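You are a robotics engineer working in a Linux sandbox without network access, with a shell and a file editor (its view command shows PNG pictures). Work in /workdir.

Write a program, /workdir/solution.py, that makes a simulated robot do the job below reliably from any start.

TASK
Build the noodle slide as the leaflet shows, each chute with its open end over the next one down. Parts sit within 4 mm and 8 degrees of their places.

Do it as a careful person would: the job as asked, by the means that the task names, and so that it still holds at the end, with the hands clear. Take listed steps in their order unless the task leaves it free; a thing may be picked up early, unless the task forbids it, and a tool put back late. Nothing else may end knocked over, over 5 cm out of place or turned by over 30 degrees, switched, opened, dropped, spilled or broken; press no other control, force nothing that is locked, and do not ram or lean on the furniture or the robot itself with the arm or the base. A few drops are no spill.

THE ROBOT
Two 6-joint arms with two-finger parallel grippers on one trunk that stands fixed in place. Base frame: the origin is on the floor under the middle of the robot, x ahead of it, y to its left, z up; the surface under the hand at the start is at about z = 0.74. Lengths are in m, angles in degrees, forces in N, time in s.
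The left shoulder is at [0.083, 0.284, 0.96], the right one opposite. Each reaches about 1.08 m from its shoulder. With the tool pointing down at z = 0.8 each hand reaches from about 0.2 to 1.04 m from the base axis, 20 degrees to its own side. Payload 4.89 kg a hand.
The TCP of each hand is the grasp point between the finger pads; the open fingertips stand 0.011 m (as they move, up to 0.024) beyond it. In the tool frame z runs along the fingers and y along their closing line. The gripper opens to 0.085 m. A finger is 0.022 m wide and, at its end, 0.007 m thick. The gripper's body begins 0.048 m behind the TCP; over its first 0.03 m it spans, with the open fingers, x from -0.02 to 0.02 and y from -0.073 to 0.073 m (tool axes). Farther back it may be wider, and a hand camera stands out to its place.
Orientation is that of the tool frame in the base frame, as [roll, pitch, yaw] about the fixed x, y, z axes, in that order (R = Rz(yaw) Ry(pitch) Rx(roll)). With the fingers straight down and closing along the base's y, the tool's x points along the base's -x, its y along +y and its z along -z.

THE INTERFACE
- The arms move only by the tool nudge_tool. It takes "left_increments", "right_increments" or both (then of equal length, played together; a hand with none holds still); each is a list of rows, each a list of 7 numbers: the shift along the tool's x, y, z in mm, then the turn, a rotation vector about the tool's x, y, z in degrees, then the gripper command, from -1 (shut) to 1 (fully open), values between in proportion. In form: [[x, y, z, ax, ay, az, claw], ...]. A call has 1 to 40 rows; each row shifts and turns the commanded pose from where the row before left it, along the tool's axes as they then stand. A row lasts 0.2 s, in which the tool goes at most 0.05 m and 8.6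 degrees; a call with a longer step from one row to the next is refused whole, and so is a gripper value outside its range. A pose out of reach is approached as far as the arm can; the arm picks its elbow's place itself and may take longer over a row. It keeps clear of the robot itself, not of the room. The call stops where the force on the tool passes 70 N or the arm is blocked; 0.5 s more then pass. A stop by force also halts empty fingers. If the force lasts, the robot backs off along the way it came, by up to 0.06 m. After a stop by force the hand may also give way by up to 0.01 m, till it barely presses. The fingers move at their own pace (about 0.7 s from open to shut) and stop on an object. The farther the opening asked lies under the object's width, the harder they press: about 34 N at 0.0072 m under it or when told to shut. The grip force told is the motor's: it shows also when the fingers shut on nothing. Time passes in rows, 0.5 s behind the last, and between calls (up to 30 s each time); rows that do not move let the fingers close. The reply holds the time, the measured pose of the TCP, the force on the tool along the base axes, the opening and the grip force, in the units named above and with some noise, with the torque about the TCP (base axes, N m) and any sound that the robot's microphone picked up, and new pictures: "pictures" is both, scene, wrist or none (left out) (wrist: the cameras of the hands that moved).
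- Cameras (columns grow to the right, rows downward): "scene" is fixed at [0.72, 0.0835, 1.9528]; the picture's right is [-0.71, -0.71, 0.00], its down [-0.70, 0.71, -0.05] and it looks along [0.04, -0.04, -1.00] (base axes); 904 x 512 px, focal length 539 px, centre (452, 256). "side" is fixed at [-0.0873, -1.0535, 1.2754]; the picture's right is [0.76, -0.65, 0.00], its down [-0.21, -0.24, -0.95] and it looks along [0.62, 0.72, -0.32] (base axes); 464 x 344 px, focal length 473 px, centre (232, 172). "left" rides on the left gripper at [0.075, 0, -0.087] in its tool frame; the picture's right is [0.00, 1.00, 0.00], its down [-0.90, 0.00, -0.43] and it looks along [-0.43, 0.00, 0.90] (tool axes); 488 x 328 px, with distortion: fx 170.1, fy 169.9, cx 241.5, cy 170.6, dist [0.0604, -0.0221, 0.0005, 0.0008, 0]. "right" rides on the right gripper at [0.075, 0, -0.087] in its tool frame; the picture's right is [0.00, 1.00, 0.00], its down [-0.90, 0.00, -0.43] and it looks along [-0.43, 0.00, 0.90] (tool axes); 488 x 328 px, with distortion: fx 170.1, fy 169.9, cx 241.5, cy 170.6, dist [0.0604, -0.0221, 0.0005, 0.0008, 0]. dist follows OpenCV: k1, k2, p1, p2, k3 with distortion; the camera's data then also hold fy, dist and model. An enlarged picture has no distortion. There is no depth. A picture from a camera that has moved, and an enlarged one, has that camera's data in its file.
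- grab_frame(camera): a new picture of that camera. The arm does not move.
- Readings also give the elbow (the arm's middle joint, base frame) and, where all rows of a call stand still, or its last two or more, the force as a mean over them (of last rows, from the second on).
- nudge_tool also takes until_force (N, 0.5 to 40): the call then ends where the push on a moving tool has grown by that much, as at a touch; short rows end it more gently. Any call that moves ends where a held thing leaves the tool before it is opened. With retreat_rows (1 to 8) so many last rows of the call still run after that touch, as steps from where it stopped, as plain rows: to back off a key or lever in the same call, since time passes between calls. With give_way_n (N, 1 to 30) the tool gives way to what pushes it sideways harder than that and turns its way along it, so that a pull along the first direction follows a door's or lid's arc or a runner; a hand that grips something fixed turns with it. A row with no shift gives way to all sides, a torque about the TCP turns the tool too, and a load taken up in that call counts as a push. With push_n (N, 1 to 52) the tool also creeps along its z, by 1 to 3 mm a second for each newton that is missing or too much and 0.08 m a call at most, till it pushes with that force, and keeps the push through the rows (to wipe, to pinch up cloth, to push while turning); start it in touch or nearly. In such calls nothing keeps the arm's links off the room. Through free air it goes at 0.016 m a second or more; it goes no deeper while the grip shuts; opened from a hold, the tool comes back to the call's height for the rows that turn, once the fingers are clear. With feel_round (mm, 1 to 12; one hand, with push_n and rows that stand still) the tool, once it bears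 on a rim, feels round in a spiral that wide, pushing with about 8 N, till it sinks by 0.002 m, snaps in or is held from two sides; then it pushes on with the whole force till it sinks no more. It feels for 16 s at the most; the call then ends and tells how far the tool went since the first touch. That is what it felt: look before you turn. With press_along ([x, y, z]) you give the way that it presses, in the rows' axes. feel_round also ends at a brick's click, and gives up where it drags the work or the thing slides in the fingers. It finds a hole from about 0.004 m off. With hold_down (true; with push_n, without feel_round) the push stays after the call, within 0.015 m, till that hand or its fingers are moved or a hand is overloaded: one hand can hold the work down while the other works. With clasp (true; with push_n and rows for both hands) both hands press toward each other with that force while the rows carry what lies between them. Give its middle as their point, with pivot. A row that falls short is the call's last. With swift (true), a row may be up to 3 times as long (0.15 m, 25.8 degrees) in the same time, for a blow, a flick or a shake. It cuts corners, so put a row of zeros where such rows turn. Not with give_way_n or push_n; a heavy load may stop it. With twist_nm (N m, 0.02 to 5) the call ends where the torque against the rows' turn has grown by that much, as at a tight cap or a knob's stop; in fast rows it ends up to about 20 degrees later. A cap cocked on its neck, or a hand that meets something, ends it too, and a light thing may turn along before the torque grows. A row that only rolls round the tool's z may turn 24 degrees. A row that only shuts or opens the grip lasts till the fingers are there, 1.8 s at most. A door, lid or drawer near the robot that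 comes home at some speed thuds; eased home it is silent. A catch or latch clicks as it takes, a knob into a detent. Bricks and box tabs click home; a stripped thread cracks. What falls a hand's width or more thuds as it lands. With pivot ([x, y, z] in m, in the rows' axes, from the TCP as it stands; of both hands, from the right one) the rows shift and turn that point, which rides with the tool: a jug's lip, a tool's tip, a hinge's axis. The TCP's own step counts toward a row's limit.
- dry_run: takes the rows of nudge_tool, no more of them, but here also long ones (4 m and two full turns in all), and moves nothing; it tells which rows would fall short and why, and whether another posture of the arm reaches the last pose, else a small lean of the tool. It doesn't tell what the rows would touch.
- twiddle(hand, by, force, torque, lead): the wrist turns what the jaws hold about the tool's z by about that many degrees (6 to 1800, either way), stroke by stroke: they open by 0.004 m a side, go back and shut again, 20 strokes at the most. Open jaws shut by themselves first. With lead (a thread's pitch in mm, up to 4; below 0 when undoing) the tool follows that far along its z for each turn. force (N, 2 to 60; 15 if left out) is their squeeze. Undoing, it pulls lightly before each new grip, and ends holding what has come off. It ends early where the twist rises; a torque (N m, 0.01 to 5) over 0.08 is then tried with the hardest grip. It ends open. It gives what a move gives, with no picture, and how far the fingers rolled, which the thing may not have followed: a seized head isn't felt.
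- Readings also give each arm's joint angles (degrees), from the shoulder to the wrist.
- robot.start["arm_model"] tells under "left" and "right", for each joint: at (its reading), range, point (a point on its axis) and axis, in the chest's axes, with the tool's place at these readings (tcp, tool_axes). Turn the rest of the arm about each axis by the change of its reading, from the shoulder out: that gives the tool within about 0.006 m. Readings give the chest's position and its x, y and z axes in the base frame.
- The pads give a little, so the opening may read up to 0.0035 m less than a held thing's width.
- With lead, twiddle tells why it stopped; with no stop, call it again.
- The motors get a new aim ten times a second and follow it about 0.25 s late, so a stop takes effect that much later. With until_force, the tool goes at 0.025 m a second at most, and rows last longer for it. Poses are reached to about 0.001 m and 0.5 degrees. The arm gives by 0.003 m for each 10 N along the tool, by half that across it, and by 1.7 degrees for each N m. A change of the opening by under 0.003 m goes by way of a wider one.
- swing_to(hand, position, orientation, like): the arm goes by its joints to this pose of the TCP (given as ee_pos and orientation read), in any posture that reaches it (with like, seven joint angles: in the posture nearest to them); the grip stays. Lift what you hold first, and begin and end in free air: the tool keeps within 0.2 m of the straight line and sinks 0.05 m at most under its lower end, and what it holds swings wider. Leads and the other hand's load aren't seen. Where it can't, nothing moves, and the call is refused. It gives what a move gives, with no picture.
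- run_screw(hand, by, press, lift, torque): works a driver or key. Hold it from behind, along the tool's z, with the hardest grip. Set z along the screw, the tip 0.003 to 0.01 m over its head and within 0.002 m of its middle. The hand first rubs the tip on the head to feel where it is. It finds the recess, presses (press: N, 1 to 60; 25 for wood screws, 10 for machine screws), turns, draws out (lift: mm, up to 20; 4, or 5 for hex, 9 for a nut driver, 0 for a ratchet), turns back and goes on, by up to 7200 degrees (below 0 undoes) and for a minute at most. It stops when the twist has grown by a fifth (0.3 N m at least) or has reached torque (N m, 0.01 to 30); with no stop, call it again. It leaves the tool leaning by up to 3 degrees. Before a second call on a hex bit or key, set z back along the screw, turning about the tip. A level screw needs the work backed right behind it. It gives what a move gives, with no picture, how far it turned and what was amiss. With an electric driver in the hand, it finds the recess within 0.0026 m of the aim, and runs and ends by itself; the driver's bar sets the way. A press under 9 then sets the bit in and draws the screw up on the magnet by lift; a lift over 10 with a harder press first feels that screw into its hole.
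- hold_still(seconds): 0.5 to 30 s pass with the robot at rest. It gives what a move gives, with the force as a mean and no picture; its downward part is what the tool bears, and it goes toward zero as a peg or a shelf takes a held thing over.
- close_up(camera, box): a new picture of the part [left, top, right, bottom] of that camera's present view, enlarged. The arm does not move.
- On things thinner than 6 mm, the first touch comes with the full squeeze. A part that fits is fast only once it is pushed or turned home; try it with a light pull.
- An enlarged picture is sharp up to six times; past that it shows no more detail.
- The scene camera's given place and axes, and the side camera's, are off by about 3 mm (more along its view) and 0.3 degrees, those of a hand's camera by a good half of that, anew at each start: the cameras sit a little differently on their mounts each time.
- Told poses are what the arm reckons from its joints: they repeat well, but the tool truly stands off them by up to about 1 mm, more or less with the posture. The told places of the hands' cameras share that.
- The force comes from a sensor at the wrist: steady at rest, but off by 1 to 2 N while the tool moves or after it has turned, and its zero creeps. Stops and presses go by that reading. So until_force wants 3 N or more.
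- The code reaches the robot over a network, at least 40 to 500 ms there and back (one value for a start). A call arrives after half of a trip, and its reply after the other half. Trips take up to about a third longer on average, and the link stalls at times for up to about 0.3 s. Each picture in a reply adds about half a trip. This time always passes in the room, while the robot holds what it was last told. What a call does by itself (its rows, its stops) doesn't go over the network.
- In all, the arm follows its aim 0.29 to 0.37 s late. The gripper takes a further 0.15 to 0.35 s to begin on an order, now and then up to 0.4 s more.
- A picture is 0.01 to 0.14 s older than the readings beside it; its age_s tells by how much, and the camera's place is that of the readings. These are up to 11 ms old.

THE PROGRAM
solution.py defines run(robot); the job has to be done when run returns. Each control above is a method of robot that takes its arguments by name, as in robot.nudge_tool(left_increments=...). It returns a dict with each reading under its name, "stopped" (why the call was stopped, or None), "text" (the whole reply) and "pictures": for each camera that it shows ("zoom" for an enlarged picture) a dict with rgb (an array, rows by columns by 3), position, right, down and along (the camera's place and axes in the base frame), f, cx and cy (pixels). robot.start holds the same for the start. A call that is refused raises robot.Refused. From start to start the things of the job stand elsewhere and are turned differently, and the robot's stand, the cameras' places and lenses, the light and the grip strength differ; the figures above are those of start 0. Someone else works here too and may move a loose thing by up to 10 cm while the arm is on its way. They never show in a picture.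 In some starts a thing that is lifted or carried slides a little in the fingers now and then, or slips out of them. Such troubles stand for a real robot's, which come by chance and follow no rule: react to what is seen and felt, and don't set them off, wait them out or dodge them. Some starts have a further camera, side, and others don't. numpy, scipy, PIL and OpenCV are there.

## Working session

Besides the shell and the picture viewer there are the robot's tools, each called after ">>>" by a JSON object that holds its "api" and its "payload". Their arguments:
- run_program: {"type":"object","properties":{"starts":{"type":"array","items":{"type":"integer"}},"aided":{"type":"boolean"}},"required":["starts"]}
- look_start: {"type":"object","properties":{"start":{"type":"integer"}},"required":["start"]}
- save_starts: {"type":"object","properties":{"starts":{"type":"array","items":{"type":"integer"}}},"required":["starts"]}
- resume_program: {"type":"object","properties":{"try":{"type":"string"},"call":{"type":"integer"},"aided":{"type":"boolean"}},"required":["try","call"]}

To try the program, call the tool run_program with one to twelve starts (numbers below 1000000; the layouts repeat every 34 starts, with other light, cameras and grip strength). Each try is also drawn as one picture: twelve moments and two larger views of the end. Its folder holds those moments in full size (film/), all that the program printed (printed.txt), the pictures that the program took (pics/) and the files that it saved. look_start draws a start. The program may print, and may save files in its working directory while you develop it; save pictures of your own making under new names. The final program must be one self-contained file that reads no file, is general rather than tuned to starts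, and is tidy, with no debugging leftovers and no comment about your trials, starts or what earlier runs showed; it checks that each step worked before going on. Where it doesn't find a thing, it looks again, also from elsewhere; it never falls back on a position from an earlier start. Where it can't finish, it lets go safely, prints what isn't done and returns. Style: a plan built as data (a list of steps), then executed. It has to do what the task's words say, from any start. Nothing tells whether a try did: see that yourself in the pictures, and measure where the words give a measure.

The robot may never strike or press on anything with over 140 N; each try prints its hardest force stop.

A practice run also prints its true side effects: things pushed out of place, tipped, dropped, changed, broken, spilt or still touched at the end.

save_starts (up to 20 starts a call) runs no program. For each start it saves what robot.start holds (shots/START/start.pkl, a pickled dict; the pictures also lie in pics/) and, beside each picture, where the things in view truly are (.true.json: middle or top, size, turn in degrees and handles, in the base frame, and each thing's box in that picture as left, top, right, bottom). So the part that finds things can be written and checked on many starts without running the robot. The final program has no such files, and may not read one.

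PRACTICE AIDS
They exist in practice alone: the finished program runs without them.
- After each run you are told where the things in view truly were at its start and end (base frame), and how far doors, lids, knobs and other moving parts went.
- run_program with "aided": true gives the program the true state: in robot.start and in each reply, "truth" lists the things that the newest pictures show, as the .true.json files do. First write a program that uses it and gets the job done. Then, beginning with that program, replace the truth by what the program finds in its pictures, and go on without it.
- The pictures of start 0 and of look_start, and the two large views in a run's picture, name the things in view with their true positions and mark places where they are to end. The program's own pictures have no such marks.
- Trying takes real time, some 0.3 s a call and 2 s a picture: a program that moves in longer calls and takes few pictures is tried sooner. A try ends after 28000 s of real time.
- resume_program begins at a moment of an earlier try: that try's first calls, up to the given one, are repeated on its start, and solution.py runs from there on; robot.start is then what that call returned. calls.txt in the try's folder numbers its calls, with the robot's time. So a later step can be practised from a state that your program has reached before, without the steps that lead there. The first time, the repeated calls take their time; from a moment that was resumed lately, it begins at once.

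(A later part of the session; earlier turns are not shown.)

```bash
cd /workdir && sed -n 280,332p src/60_job.py; cat src/40_arm.py src/34_search.py
```

```text
        part.carrier, part.local = self.base, seat_of(step)
        self.built[step] = part

    def add_parts(self, view, refuted=()):
        """Add the missing parts that a view shows."""
        known = np.zeros_like(view.blind)
        for thing in self.things():
            if thing is not self.base and thing not in self.stands:
                view.paint(known, thing.shape.hulls, thing.pose)
        found = find_parts(view, [kind for kind in KINDS if self.missing(kind)], WORKSPACE,
                           cv2.dilate(known, np.ones((5, 5))), self.level_at,
                           faces_of([*self.loose, *self.built.values()]))
        for _, kind, pose in sorted(found, key=lambda entry: -entry[0]):
            part = Thing(kind, pose)
            others = Obstacles([*self.loose, *self.built.values()])
            overlap = (others.tree.query(carry(pose, kind.shape.cloud))[0] < 4 * MM).mean()
            tried = any(p.kind is kind and np.linalg.norm(p.middle - part.middle) < 8 * MM for p in refuted)
            if self.missing(kind) and overlap < 0.25 and not tried:
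                self.loose.append(part)

    def search_with_hands(self):
        """Look from close by for what the scene camera did not show."""
        places = [self.base.middle] + [np.array([x, y, TABLE]) for y in (-0.55, -0.25, 0.25, 0.55) for x in (0.7, 0.98)]
        for place in places:
            arm = self.arm_near(place)
            views = self.views_of(arm, place, 0.16, (0, 120 * arm.linkage.sign))
            while any(map(self.missing, KINDS)) and (view := next(views, None)):
                self.add_parts(view)

    # ------------------------------------------------------------ taking a part

    def inspect(self, arm, part):
        """Measure a loose part from close by; the pictures that it took, or None if it has gone elsewhere."""
        kind, screens = part.kind, self.screens(part)
        view = arm.look(around(part.corners, 8 * MM))
        views, unknown = [view], view.blind.copy()
        for other in self.things(part):
            if other.kind.colours == kind.colours and other not in self.stands:
                view.paint(unknown, other.shape.hulls, other.pose)
        _, _, guess = explain(view, [kind], view.pixels(part.middle), np.ones_like(unknown), unknown,
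                              self.level_at(part.middle), screens)
        starts = [part.pose] + ([] if guess is None else [guess])
        quality, pose = best_of(refine(part.shape, start, views, spread((8, 8, 3), (tilt, tilt, 10)), screens, spin=True)
                                for start in starts for tilt in [0.15 if tilt_of(start) < 2 else 5])
        if quality > 0.25 and (quality < 0.55 or tilt_of(pose) > 2):
            views += self.views_round(arm, part)
            quality, pose = best_of(refine(part.shape, start, views, spread(10, 15), screens, reach=8, spin=True)
                                    for start in [pose] + starts)
        if quality > 0.4:
            part.pose = pose
            return views
        self.loose.remove(part)
        self.refuted.append(part)


# ---------------------------------------------------------------- moving and looking with an arm

FULL_OPENING = 0.085


class Setback(Exception):
    """Something did not go as planned; the job looks round and tries again."""


class Thing:
    """A thing in the room; it may ride on the base or in a hand."""

    def __init__(self, kind, pose):
        self.kind, self.shape, self.local, self.carrier = kind, kind.shape, pose, None

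    @property
    def pose(self):
        return self.local if self.carrier is None else self.carrier.pose @ self.local

    @pose.setter
    def pose(self, pose):
        self.local = pose if self.carrier is None else inverse(self.carrier.pose) @ pose

    @property
    def middle(self):
        return carry(self.pose, self.shape.middle)

    @property
    def corners(self):
        return carry(self.pose, self.shape.corners)

    def ride_on(self, carrier):
        pose, self.carrier = self.pose, carrier
        self.pose = pose


class Arm:
    """One arm with its gripper and camera."""

    def __init__(self, robot, side):
        self.robot, self.side = robot, side
        self.linkage = Linkage(robot.start, side)
        self.opening, self.load, self.grip, self.way_out = FULL_OPENING, None, None, None
        self.read(robot.start)
        self.lens = robot.start['pictures'][side]
        self.eye = inverse(self.pose) @ View(self.lens).told
        self.mount, self.gains, self.calibrated = np.eye(4), np.ones(3), False
        self.rest = shift(0.4, 0.45 * self.linkage.sign, 1.0) @ pointing(0)

    def read(self, reply):
        self.pose = shift(*reply[self.side + '_ee_pos'])
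        self.pose[:3, :3] = Rotation.from_euler('xyz', reply[self.side + '_orientation'], degrees=True).as_matrix()
        self.width = reply[self.side + '_grip_width']

    def holds(self):
        return self.width > max(self.grip.width - 15 * MM, 0.8 * MM)

    def send(self, twists, **options):
        """Play rows of motion; tells whether a touch ended them."""
        claw = min(2 * self.opening / FULL_OPENING - 1, 1)
        rows = [[*map(float, twist[:3] / MM), *map(float, np.degrees(twist[3:])), float(claw)] for twist in twists]
        for first in range(0, len(rows), 40):
            reply = self.robot.nudge_tool(**{self.side + '_increments': rows[first:first + 40]}, **options)
            self.read(reply)
            if self.load and not self.holds():
                raise Setback(f'the {self.load.kind.name} is not in the fingers')
            if reply['stopped'] and 'as was asked' not in reply['stopped']:
                raise Setback(f'the {self.side} arm was stopped: {reply["stopped"]}')
            if reply['stopped']:
                return True
        return False

    def follow(self, poses, stride=30 * MM, pause=1, **options):
        """Go straight from pose to pose, and stay for some rows at the last."""
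        twists, here = [], self.pose
        for pose in poses:
            distance, angle = gap(here, pose)
            count = max(1, math.ceil(distance / stride), math.ceil(angle / 7.5))
            steps = [between(here, pose, k / count) for k in range(count + 1)]
            twists += [to_twist(inverse(a) @ b) for a, b in zip(steps, steps[1:])]
            here = pose
        return self.send(twists + [np.zeros(6)] * pause, **options)

    def set_opening(self, opening):
        self.opening = opening
        self.send([np.zeros(6)] * 2)

    def look(self, points=None, past_load=False):
        """A picture just wide enough for the points, blind where the hand is in the way."""
        size = np.array(self.lens['rgb'].shape[1::-1], float)
        middle, span = size / 2, size
        if points is not None:
            local = carry(inverse(self.pose @ self.eye), points)
            flat = np.clip(local[:, :2] / np.maximum(local[:, 2:], 0.01), -1.5, 1.5)
            pixels = flat * self.lens['f'] + (self.lens['cx'], self.lens['cy'])
            span = size * np.clip(((np.ptp(pixels, axis=0) * 1.1 + 24) / size).max(), 1 / 5, 1)
            middle = np.clip((pixels.min(0) + pixels.max(0)) / 2, span / 2, size - span / 2)
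        reply = self.robot.close_up(camera=self.side, box=np.r_[middle - span / 2, middle + span / 2].round().tolist())
        view = View(reply['pictures']['zoom'], self.mount, self.gains)
        self.pose = view.told @ inverse(self.eye)
        view.paint(view.blind, Gripper.at(self.width).hulls[:-1], self.pose)
        if past_load and self.load:
            view.paint(view.blind, self.load.shape.hulls, self.load.pose)
        view.blind = cv2.dilate(view.blind, np.ones((3, 3)), iterations=round(view.f / 60))
        return view


# ---------------------------------------------------------------- finding things in a picture

TABLE = 0.74


def is_round(kind, rest):
    """Whether turning a resting thing about the vertical hardly changes its look."""
    return kind in (LONG_POST, SHORT_POST, CUP) and abs(rest[2, 2]) > 0.99


class Window:
    """A coarse cut-out round a pixel that tells for each colour how well the picture bears it out."""

    def __init__(self, view, pixel, radius, grain, colours, claimed, unknown):
        density = view.density(view.point(pixel, TABLE + 0.02))
        self.view, self.grain, self.scale = view, grain, 1 / (grain * density)
        self.corner = np.asarray(pixel) - radius * density
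        size = round(2 * radius / grain)
        warp = np.c_[np.eye(2), 0.25 / self.scale - self.corner] * 2 * self.scale

        def cut(image, outside):
            return cv2.warpAffine(image, warp, (2 * size, 2 * size), flags=cv2.INTER_NEAREST, borderValue=outside)

        labels, known = cut(view.labels, OTHER), cut(unknown, 1) == 0
        worth = (2 * LIKENESS[:, labels] * (cut(claimed, 0) > 0) - 1) * known
        worth[OTHER] = -0.7 * np.isin(labels, colours) * (cut(claimed, 0) > 0) * known
        self.evidence = worth.reshape(-1, size, 2, size, 2).mean((2, 4)).astype(np.float32)

    def slide(self, shape, pose):
        """Shift a shape level to where it covers the most of its colours and has the least of them
        round it; that area, and the pose."""
        view = self.view
        pixels = view.pixels(carry(pose, shape.corners))
        corner = pixels.min(0) - 3 / self.scale
        size = np.ceil(np.ptp(pixels, axis=0) * self.scale).astype(int) + 7
        if size.max() >= self.evidence.shape[1]:
            return -1, pose
        stamp = np.zeros(size[::-1], np.uint8)
        for colour, corners in shape.patches(carry(inverse(pose), view.camera[:3, 3])):
            view.paint(stamp, [corners], pose, colour, corner, self.scale)
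        near = cv2.dilate(stamp, np.ones((5, 5))) > 0
        scores = sum(cv2.matchTemplate(self.evidence[colour], np.float32(near & (stamp == colour)), cv2.TM_CCORR)
                     for colour in np.unique(stamp))
        _, score, _, at = cv2.minMaxLoc(scores)
        middle = carry(pose, shape.middle)
        moved = view.point(view.pixels(middle) + self.corner + np.divide(at, self.scale) - corner, middle[2])
        return score * self.grain ** 2, shift(*(moved - middle)) @ pose


def explain(view, kinds, pixel, claimed, unknown, level, screens=()):
    """The kind and pose that best explain the colours round a pixel, with the edges' agreement."""
    radius = max(kind.shape.radius for kind in kinds) / MM
    window = Window(view, pixel, 2.3 * radius, max(1.2, radius / 35), kinds[0].colours, claimed, unknown)
    guesses = []
    for kind in kinds:
        for order, rest in enumerate(kind.rests):
            yaws = [0] if is_round(kind, rest) else range(-40, 41, 5) if kind is LEAFLET else range(0, 360, 10)
            scored = []
            for yaw in yaws:
                pose = shift(0, 0, level) @ turn(Z_AXIS, yaw) @ rest
                middle = carry(pose, kind.shape.middle)
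                scored.append(window.slide(kind.shape, shift(*(view.point(pixel, middle[2]) - middle)) @ pose))
            for k, (score, pose) in enumerate(scored):
                if score >= max(scored[k - 1][0], scored[(k + 1) % len(scored)][0], 1):
                    score, pose = window.slide(kind.shape, pose)
                    odds = 1 if order == 0 else 0.88 if tilt_of(rest) < 30 else 0.75
                    guesses.append((score * odds, kind, pose, 0.2 if order == 0 else 4))
    best = (0, 0, None, None)
    for score, kind, pose, tilt in sorted(guesses, key=lambda guess: -guess[0])[:6]:
        if score > best[0]:
            pose = fit(kind.shape, pose, [view], spread((15, 15, 1), (tilt, tilt, 15)), screens=screens,
                       reach=3 + kind.shape.radius / MM / 15)
            quality = agreement(kind.shape, pose, [view], screens)
            best = max(best, (score * quality, quality, kind, pose), key=lambda entry: entry[0])
    return best[1:]


def blobs(view, colours, bounds, least, known):
    """Masks of the connected areas of some colours that lie over the table, the largest first."""
    mask = np.uint8(np.isin(view.labels, colours) & (known == 0) & (view.blind == 0))
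    mask = cv2.morphologyEx(cv2.morphologyEx(mask, cv2.MORPH_OPEN, np.ones((3, 3))), cv2.MORPH_CLOSE, np.ones((5, 5)))
    _, numbers, stats, centres = cv2.connectedComponentsWithStats(mask)
    for k in np.argsort(-stats[1:, cv2.CC_STAT_AREA])[:60] + 1:
        point = view.point(centres[k], TABLE + 0.02)
        inside = (point[:2] > bounds[0]).all() and (point[:2] < bounds[1]).all()
        if inside and stats[k, cv2.CC_STAT_AREA] > least * view.density(point) ** 2:
            yield np.uint8(numbers == k)


def thickest(mask):
    """The pixel deepest inside a mask, and its depth."""
    x, y, width, height = cv2.boundingRect(mask)
    depths = cv2.distanceTransform(np.pad(mask[y:y + height, x:x + width], 1), cv2.DIST_L2, 3)
    _, depth, _, at = cv2.minMaxLoc(depths)
    return np.add(at, (x - 1, y - 1)), depth


def find_large(view, kind, bounds, screens=()):
    """The pose of the base or the leaflet, or None."""
    found = []
    seeds = blobs(view, kind.colours[:1], bounds, 3000 if kind is BASE else 15000, view.blind)
    for blob in itertools.islice(seeds, 4):
        rows, columns = np.nonzero(blob[::4, ::4])
        claimed = np.ones_like(blob) if kind is BASE else blob
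        found.append(explain(view, [kind], (4 * columns.mean(), 4 * rows.mean()), claimed, view.blind, TABLE, screens))
    quality, _, pose = max(found, key=lambda entry: entry[0], default=(0, None, None))
    return pose if quality > 0.25 else None


def find_parts(view, kinds, bounds, known, level_at, screens=()):
    """Quality, kind and pose of every part in a view outside the known mask."""
    found, known = [], known | view.blind
    for colours in dict.fromkeys(kind.colours for kind in kinds):
        family = [kind for kind in kinds if kind.colours == colours]
        for blob in blobs(view, colours, bounds, 120, known):
            claimed = cv2.dilate(blob, np.ones((7, 7)))
            for _ in range(10):
                pixel, depth = thickest(blob) if blob.any() else ((0, 0), 0)
                point = view.point(pixel, TABLE + 0.02)
                density = view.density(point)
                if depth < 4 * density:
                    break
                quality, kind, pose = explain(view, family, pixel, claimed, known, level_at(point), screens)
                if quality > 0.27:
                    found.append((quality, kind, pose))
                    covered = view.paint(np.zeros_like(blob), kind.shape.hulls, pose)
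                    known |= covered
                    blob[cv2.dilate(covered, np.ones((round(4 * density) | 1,) * 2)) > 0] = 0
                else:
                    cv2.circle(blob, pixel.tolist(), round(depth + 20 * density), 0, -1)
    return found
```

```bash
cd /workdir && cat src/10_geom.py src/20_shapes.py src/22_robot.py
```

```text
import collections
import functools
import itertools
import math

import cv2
import numpy as np
from scipy.spatial import cKDTree
from scipy.spatial.transform import Rotation

MM = 0.001
X_AXIS, Y_AXIS, Z_AXIS = np.eye(3)


# ---------------------------------------------------------------- poses

def shift(x=0.0, y=0.0, z=0.0):
    pose = np.eye(4)
    pose[:3, 3] = x, y, z
    return pose


def turn(axis, degrees):
    pose = np.eye(4)
    pose[:3, :3] = cv2.Rodrigues(np.asarray(axis, float) * math.radians(degrees))[0]
    return pose


def inverse(pose):
    out = np.eye(4)
    out[:3, :3] = pose[:3, :3].T
    out[:3, 3] = -pose[:3, :3].T @ pose[:3, 3]
    return out


def carry(pose, points):
    return points @ pose[:3, :3].T + pose[:3, 3]


def from_twist(twist):
    pose = shift(*twist[:3])
    pose[:3, :3] = cv2.Rodrigues(np.array(twist[3:], float))[0]
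    return pose


def to_twist(pose):
    return np.r_[pose[:3, 3], Rotation.from_matrix(pose[:3, :3]).as_rotvec()]


def gap(a, b):
    """Distance and angle (degrees) between two poses."""
    twist = to_twist(inverse(a) @ b)
    return np.linalg.norm(twist[:3]), math.degrees(np.linalg.norm(twist[3:]))


def between(a, b, share):
    """The pose that share of the straight way from a to b."""
    return a @ from_twist(to_twist(inverse(a) @ b) * share)


def unit(vectors):
    return vectors / (np.linalg.norm(vectors, axis=-1, keepdims=True) + 1e-12)


def tilt_of(pose):
    return math.degrees(math.acos(np.clip(pose[2, 2], -1, 1)))


def pointing(heading, lean=0.0):
    """Tool pointing down, then leaned toward the heading; the camera trails behind it."""
    return turn(Z_AXIS, heading) @ turn(Y_AXIS, 180 - lean)


def spread(mm, degrees):
    """Standard deviations of a twist; each argument is one value or three."""
    return np.r_[np.broadcast_to(mm, 3) * MM, np.radians(np.broadcast_to(degrees, 3))]


# ---------------------------------------------------------------- shapes (drawn in mm)

OTHER, GREEN, PALE, YELLOW, RED, BROWN, BLUE, DARK, WHITE, WOOD = range(10)


def circle(radius, z, x=0.0, y=0.0, count=36):
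    a = np.arange(count) * 2 * math.pi / count
    return np.c_[x + radius * np.cos(a), y + radius * np.sin(a), np.full(count, z)]


def oblong(x0, x1, y0, y1, z, corner=0.0):
    centres = [(x1 - corner, y1 - corner), (x0 + corner, y1 - corner),
               (x0 + corner, y0 + corner), (x1 - corner, y0 + corner)]
    steps = np.linspace(0, 1, 5) if corner else [0]
    return np.array([(x + corner * math.cos((k + s) * math.pi / 2),
                      y + corner * math.sin((k + s) * math.pi / 2), z)
                     for k, (x, y) in enumerate(centres) for s in steps])


def solid(rings, colour, pose=np.eye(4)):
    """Triangles of the closed body through the rings, and their colour."""
    rings = carry(pose, np.array(rings, float)) * MM
    ends = [np.broadcast_to(ring.mean(0), (1,) + ring.shape) for ring in (rings[0], rings[-1])]
    rings = np.concatenate([ends[0], rings, ends[1]])
    onward = np.roll(rings, -1, 1)
    faces = np.concatenate([np.stack(corners, 2).reshape(-1, 3, 3) for corners in (
        (rings[:-1], onward[:-1], onward[1:]), (rings[:-1], onward[1:], rings[1:]))])
    areas = np.linalg.norm(np.cross(faces[:, 1] - faces[:, 0], faces[:, 2] - faces[:, 0]), axis=1)
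    faces = faces[areas > 1e-12]
    return (faces if np.linalg.det(faces).sum() > 0 else faces[:, ::-1]), colour


def turned(profile, colour, pose=np.eye(4), count=36):
    return solid([circle(r, z, count=count) for r, z in profile], colour, pose)


def block(x0, x1, y0, y1, z0, z1, colour=OTHER, pose=np.eye(4)):
    return solid([oblong(x0, x1, y0, y1, z) for z in (z0, z1)], colour, pose)


class Shape:
    """Closed bodies with their faces, outward edges and a cloud of surface points."""

    def __init__(self, *bodies, spacing=4 * MM):
        self.faces = np.concatenate([faces for faces, _ in bodies])
        self.colours = np.concatenate([np.broadcast_to(c, len(f)) for f, c in bodies])
        cross = np.cross(self.faces[:, 1] - self.faces[:, 0], self.faces[:, 2] - self.faces[:, 0])
        self.normals = unit(cross)
        self.hulls = [np.unique(faces.reshape(-1, 3).round(6), axis=0) for faces, _ in bodies]
        self.corners = np.concatenate(self.hulls)
        self.middle = (self.corners.min(0) + self.corners.max(0)) / 2
        self.radius = np.linalg.norm(self.corners - self.middle, axis=1).max()
        self.body = np.concatenate([np.full(len(f), k) for k, (f, _) in enumerate(bodies)])
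        self._find_edges()
        self._scatter(np.linalg.norm(cross, axis=1) / 2, spacing)

    def _find_edges(self):
        keys = np.round(self.faces * 1e6).astype(int).tolist()
        seen, ends, sides = {}, [], []
        for face, k in itertools.product(range(len(keys)), range(3)):
            a, b = tuple(keys[face][k]), tuple(keys[face][(k + 1) % 3])
            other = seen.pop((self.body[face], b, a), None)
            if other is None:
                seen[self.body[face], a, b] = face
            elif self.normals[face] @ self.normals[other] < 0.9995 and (
                    self.normals[face] @ (self.faces[other] - self.faces[face]).sum(0) < 0):
                line = np.linspace(a, b, 2 + int(math.dist(a, b) / 12000)) * 1e-6
                ends += zip(line[:-1], line[1:])
                sides += [(face, other)] * (len(line) - 1)
        self.edges, self.sides = np.array(ends), np.array(sides)
        self.creased = np.prod(self.normals[self.sides], 1).sum(1) < 0.9

    def _scatter(self, areas, spacing):
        random = np.random.default_rng(0)
        chosen = random.choice(len(areas), int(3 * areas.sum() / spacing ** 2), p=areas / areas.sum())
        inner = np.einsum('nk,nkj->nj', random.dirichlet([1, 1, 1], len(chosen)), self.faces[chosen])
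        points = np.concatenate([self.edges[self.creased, 0], inner])
        self.cloud = points[np.unique(np.floor(points / spacing), axis=0, return_index=True)[1]]

    def patches(self, eye):
        """Colour and corners of each patch that faces the eye, in the order for painting them."""
        facing = (self.normals * (eye - self.faces[:, 0])).sum(1) > 0
        order = 10 * self.body - self.colours
        return [(-key % 10, self.faces[facing & (order == key)].reshape(-1, 3)) for key in np.unique(order[facing])]


class Assembly:
    """The edges and faces of several placed shapes, to be fitted as one."""

    def __init__(self, members):
        shapes = [shape for shape, _ in members]
        firsts = np.cumsum([0] + [len(shape.faces) for shape in shapes])
        self.faces = np.concatenate([carry(pose, shape.faces) for shape, pose in members])
        self.edges = np.concatenate([carry(pose, shape.edges) for shape, pose in members])
        self.normals = np.concatenate([shape.normals @ pose[:3, :3].T for shape, pose in members])
        self.sides = np.concatenate([shape.sides + first for shape, first in zip(shapes, firsts)])
        self.colours = np.concatenate([shape.colours for shape in shapes])
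        self.creased = np.concatenate([shape.creased for shape in shapes])
        self.middle = shapes[0].middle


def peg(x, y, z, colour):
    return solid([oblong(x - half, x + half, y - half, y + half, z + level)
                  for half, level in ((6, 0), (6, 10), (4, 12))], colour)


def post_shape(height, colour):
    profile = [(12.6, 0), (12.6, height - 8), (13.7, height - 7), (13, height - 6), (13, height)]
    return Shape(turned(profile, colour), peg(0, 0, height, colour))


def chute_shape():
    tipped = shift(0, 0, 34.3) @ turn(Y_AXIS, 3)
    arc = [(math.cos(a), -math.sin(a)) for a in np.radians(np.linspace(-7.3, 187.3, 15))]
    section = ((-66.6, 17), (-66.6, 20.4), (63.1, 20.4), (63.1, 17))
    faces, _ = solid([[(x, r * y, r * z) for x, r in section] for y, z in arc], GREEN, tipped)
    outside = np.linalg.norm(carry(inverse(tipped), faces / MM)[..., 1:], axis=2).min(1) > 20
    end = solid([[(x, 20.7 * y, 20.7 * z) for y, z in arc] for x in (-70.8, -66.6)], GREEN, tipped)
    return Shape(turned([(13.2, 0), (13.2, 15)], GREEN), (faces, np.where(outside, GREEN, PALE)), end)


def spout_shape():
    return Shape(turned([(15, 0), (15, 35), (14, 36.3), (7.5, 37.6), (1, 38)], RED),
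                 turned([(7, 13), (7, 47)], RED, shift(0, 0, 29.5) @ turn(Y_AXIS, 97), 24))


def cup_shape():
    return Shape(turned([(32, 0), (39, 37), (41.5, 37), (41.5, 41), (37.7, 41), (30, 3)], YELLOW, count=48))


def wheel_shape():
    profile = [(3, -24), (3, -13), (22, -13), (22, -11), (20.5, -11)]
    return Shape(turned(profile + [(r, -z) for r, z in profile[::-1]], BROWN, turn(X_AXIS, -90)))


def base_shape(sites):
    basin = [oblong(-146 + inset, 34 - inset, -101 + inset, 31 - inset, z, 12 - inset)
             for inset, z in ((0, 12), (0, 36.5), (2.7, 36.5), (2.7, 16))]
    bodies = [solid([oblong(-154.5, 154.5, -106.5, 106.5, z, 17.5) for z in (0, 13.3)], WHITE), solid(basin, BLUE),
              turned([(37.9, 15), (37.9, 20.7), (34.2, 20.7), (34.2, 15.5)], BLUE, shift(*sites['ring'][:2]), 48)]
    bodies += [peg(*place, DARK) for site, place in sites.items() if site.endswith('peg')]
    forks = shift(*sites['forks'][:2])
    for ys in ((-19.5, -15.5), (15.5, 19.5)):
        bodies.append(block(-9, 9, *ys, 15, 39, BLUE, forks))
        bodies += [solid([oblong(*sorted((way * x, way * 9)), *ys, z) for x, z in ((3.4, 39), (3.4, 45), (6.9, 50))],
                         BLUE, forks) for way in (-1, 1)]
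    return Shape(*bodies)


def leaflet_shape():
    card = solid([oblong(0, 297, -210, 210, z) for z in (-1, 0)], WHITE, shift(0, 0, 6) @ turn(Y_AXIS, -60))
    return Shape(card, spacing=9 * MM)

# ---------------------------------------------------------------- the robot's own geometry

def finger_tip(opening):
    """How far the fingertips stand beyond the TCP."""
    return (math.sqrt(57 ** 2 - (opening / MM / 2 - 5.7) ** 2) - 32.5) * MM


class Gripper:
    """Fingers, palm and camera in the tool frame, as six-sided bodies."""
    made = {}

    @classmethod
    def at(cls, opening):
        key = round(opening / MM)
        if key not in cls.made:
            cls.made[key] = cls(key)
        return cls.made[key]

    def __init__(self, opening):
        y, z = opening / 2, finger_tip(opening * MM) / MM
        elbow = -68 - 0.3 * max(opening - 26, 0)
        finger = [(11, [(y, z), (y + 7, z), (y + 7, z - 37), (y, z - 37)]),
                  (8, [(y + 7, z - 6), (y + 13, z - 6), (y + 14, z - 37), (y + 7, z - 37)]),
                  (18, [(y + 1, z - 36), (y + 15, z - 36), (20, -80), (6, -74)]),
                  (14, [(y + 13, z - 32), (y + 33, z - 42), (73, elbow), (38, -88)])]
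        bodies = [solid([[(x, side * b, c) for b, c in section] for x in (-half, half)], DARK)
                  for half, section in finger for side in (-1, 1)]
        bodies += [solid([oblong(-15, 15, -24, 24, -47), oblong(-28, 28, -43, 43, -82)], DARK),
                   block(-30, 30, -43, 43, -100, -82), block(-58, -30, -18, 18, -122, -81),
                   solid([oblong(66, 98, -15, 15, -83), oblong(30, 98, -15, 15, -122)], DARK)]
        self.faces = np.concatenate([faces for faces, _ in bodies[:-1]])
        self.hulls = [np.unique(faces.reshape(-1, 3), axis=0) for faces, _ in bodies]
        self.corners = np.concatenate(self.hulls)
        planes = []
        for (faces, _), hull in zip(bodies, self.hulls):
            normals = unit(np.cross(faces[:, 1] - faces[:, 0], faces[:, 2] - faces[:, 0]))
            normals = np.resize(np.unique(normals.round(4), axis=0), (6, 3))
            planes.append(np.c_[normals, -(hull @ normals.T).max(0)])
        self.planes = np.array(planes).transpose(2, 1, 0).reshape(4, -1).astype(np.float32)

    def distances(self, points):
        """Least distance of any of the points from each body."""
        heights = points.astype(np.float32) @ self.planes[:3] + self.planes[3]
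        return heights.reshape(-1, 6, len(self.hulls)).max(1).min(0, initial=1.0)


class Linkage:
    """Closed-form kinematics of one arm with its elbow up and its wrist outward."""

    def __init__(self, start, side):
        model = start['arm_model'][side]
        points, across = np.array(model['point']), np.array(model['axis'][1])
        flat = points - np.outer((points - points[0]) @ across, across)
        self.sign = 1 if side == 'left' else -1
        self.root = np.array(start['chest position']) + points[0]
        self.upper, self.fore = np.linalg.norm(flat[[3, 4]] - flat[[1, 3]], axis=1)
        self.link = abs((points[6] - points[4]) @ model['axis'][5])
        self.offset = (points[5] - points[0]) @ across
        self.length = (np.array(model['tcp']) - points[5]) @ model['tool_axes'][2]
        self.limits = np.array(model['range'])[[0, 1, 3, 4, 5, 6]] + (4, -4)
        self.limits[2, 0], self.limits[4] = 12, (25, 155)

    def solve(self, poses):
        """Joint angles (degrees) for tool poses, and whether each is within reach."""
        x_tool, z_tool = poses[..., :3, 0], poses[..., :3, 2]
        wrist = poses[..., :3, 3] - self.length * z_tool - self.root
        radial = np.sqrt(np.maximum(wrist[..., 0] ** 2 + wrist[..., 1] ** 2 - self.offset ** 2, 1e-6))
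        pan = np.arctan2(wrist[..., 1], wrist[..., 0]) - np.arctan2(self.offset, radial)
        out = np.stack([np.cos(pan), np.sin(pan), 0 * pan], -1)
        across = np.cross(Z_AXIS, out)
        link = unit(np.cross(z_tool, across))
        rise = np.arctan2(link[..., 2], (link * out).sum(-1))
        x, z = radial - self.link * np.cos(rise), wrist[..., 2] - self.link * np.sin(rise)
        elbow = np.arccos(np.clip((x * x + z * z - self.upper ** 2 - self.fore ** 2)
                                  / (2 * self.upper * self.fore), -1, 1))
        lift = np.arctan2(x, z) - np.arctan2(self.fore * np.sin(elbow), self.upper + self.fore * np.cos(elbow))
        sway = np.arcsin(np.clip((z_tool * across).sum(-1), -1, 1))
        roll = np.arctan2((np.cross(link, x_tool) * z_tool).sum(-1), -(link * x_tool).sum(-1))
        joints = np.degrees(np.stack([-self.sign * pan, lift, elbow, lift + elbow + rise,
                                      math.pi / 2 + self.sign * sway, self.sign * roll], -1))
        return joints, ((joints >= self.limits[:, 0]) & (joints <= self.limits[:, 1])).all(-1)

    def place(self, joints):
        """Tool pose and the chain of points from shoulder to gripper for joint angles."""
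        pan, lift, elbow, pitch, sway, roll = np.radians(joints)
        out = np.array([math.cos(pan), -self.sign * math.sin(pan), 0])
        across = np.array([-out[1], out[0], 0])
        upper, fore, link = (out * math.sin(a) + Z_AXIS * math.cos(a)
                             for a in (lift, lift + elbow, lift + elbow - pitch + math.pi / 2))
        down = Z_AXIS * -(link @ out) + out * link[2]
        z_tool = down * math.sin(sway) - self.sign * across * math.cos(sway)
        side = across * math.sin(sway) + self.sign * down * math.cos(sway)
        x_tool = -link * math.cos(roll) - self.sign * side * math.sin(roll)
        y_tool = side * math.cos(roll) - self.sign * link * math.sin(roll)
        chain = np.cumsum([self.root + self.offset * across, self.upper * upper, -self.offset * across,
                           self.fore * fore, self.offset * across, self.link * link,
                           (self.length - 0.11) * z_tool], axis=0)
        pose = np.eye(4)
        pose[:3] = np.array([x_tool, y_tool, z_tool, chain[5] + self.length * z_tool]).T
        return pose, chain
```

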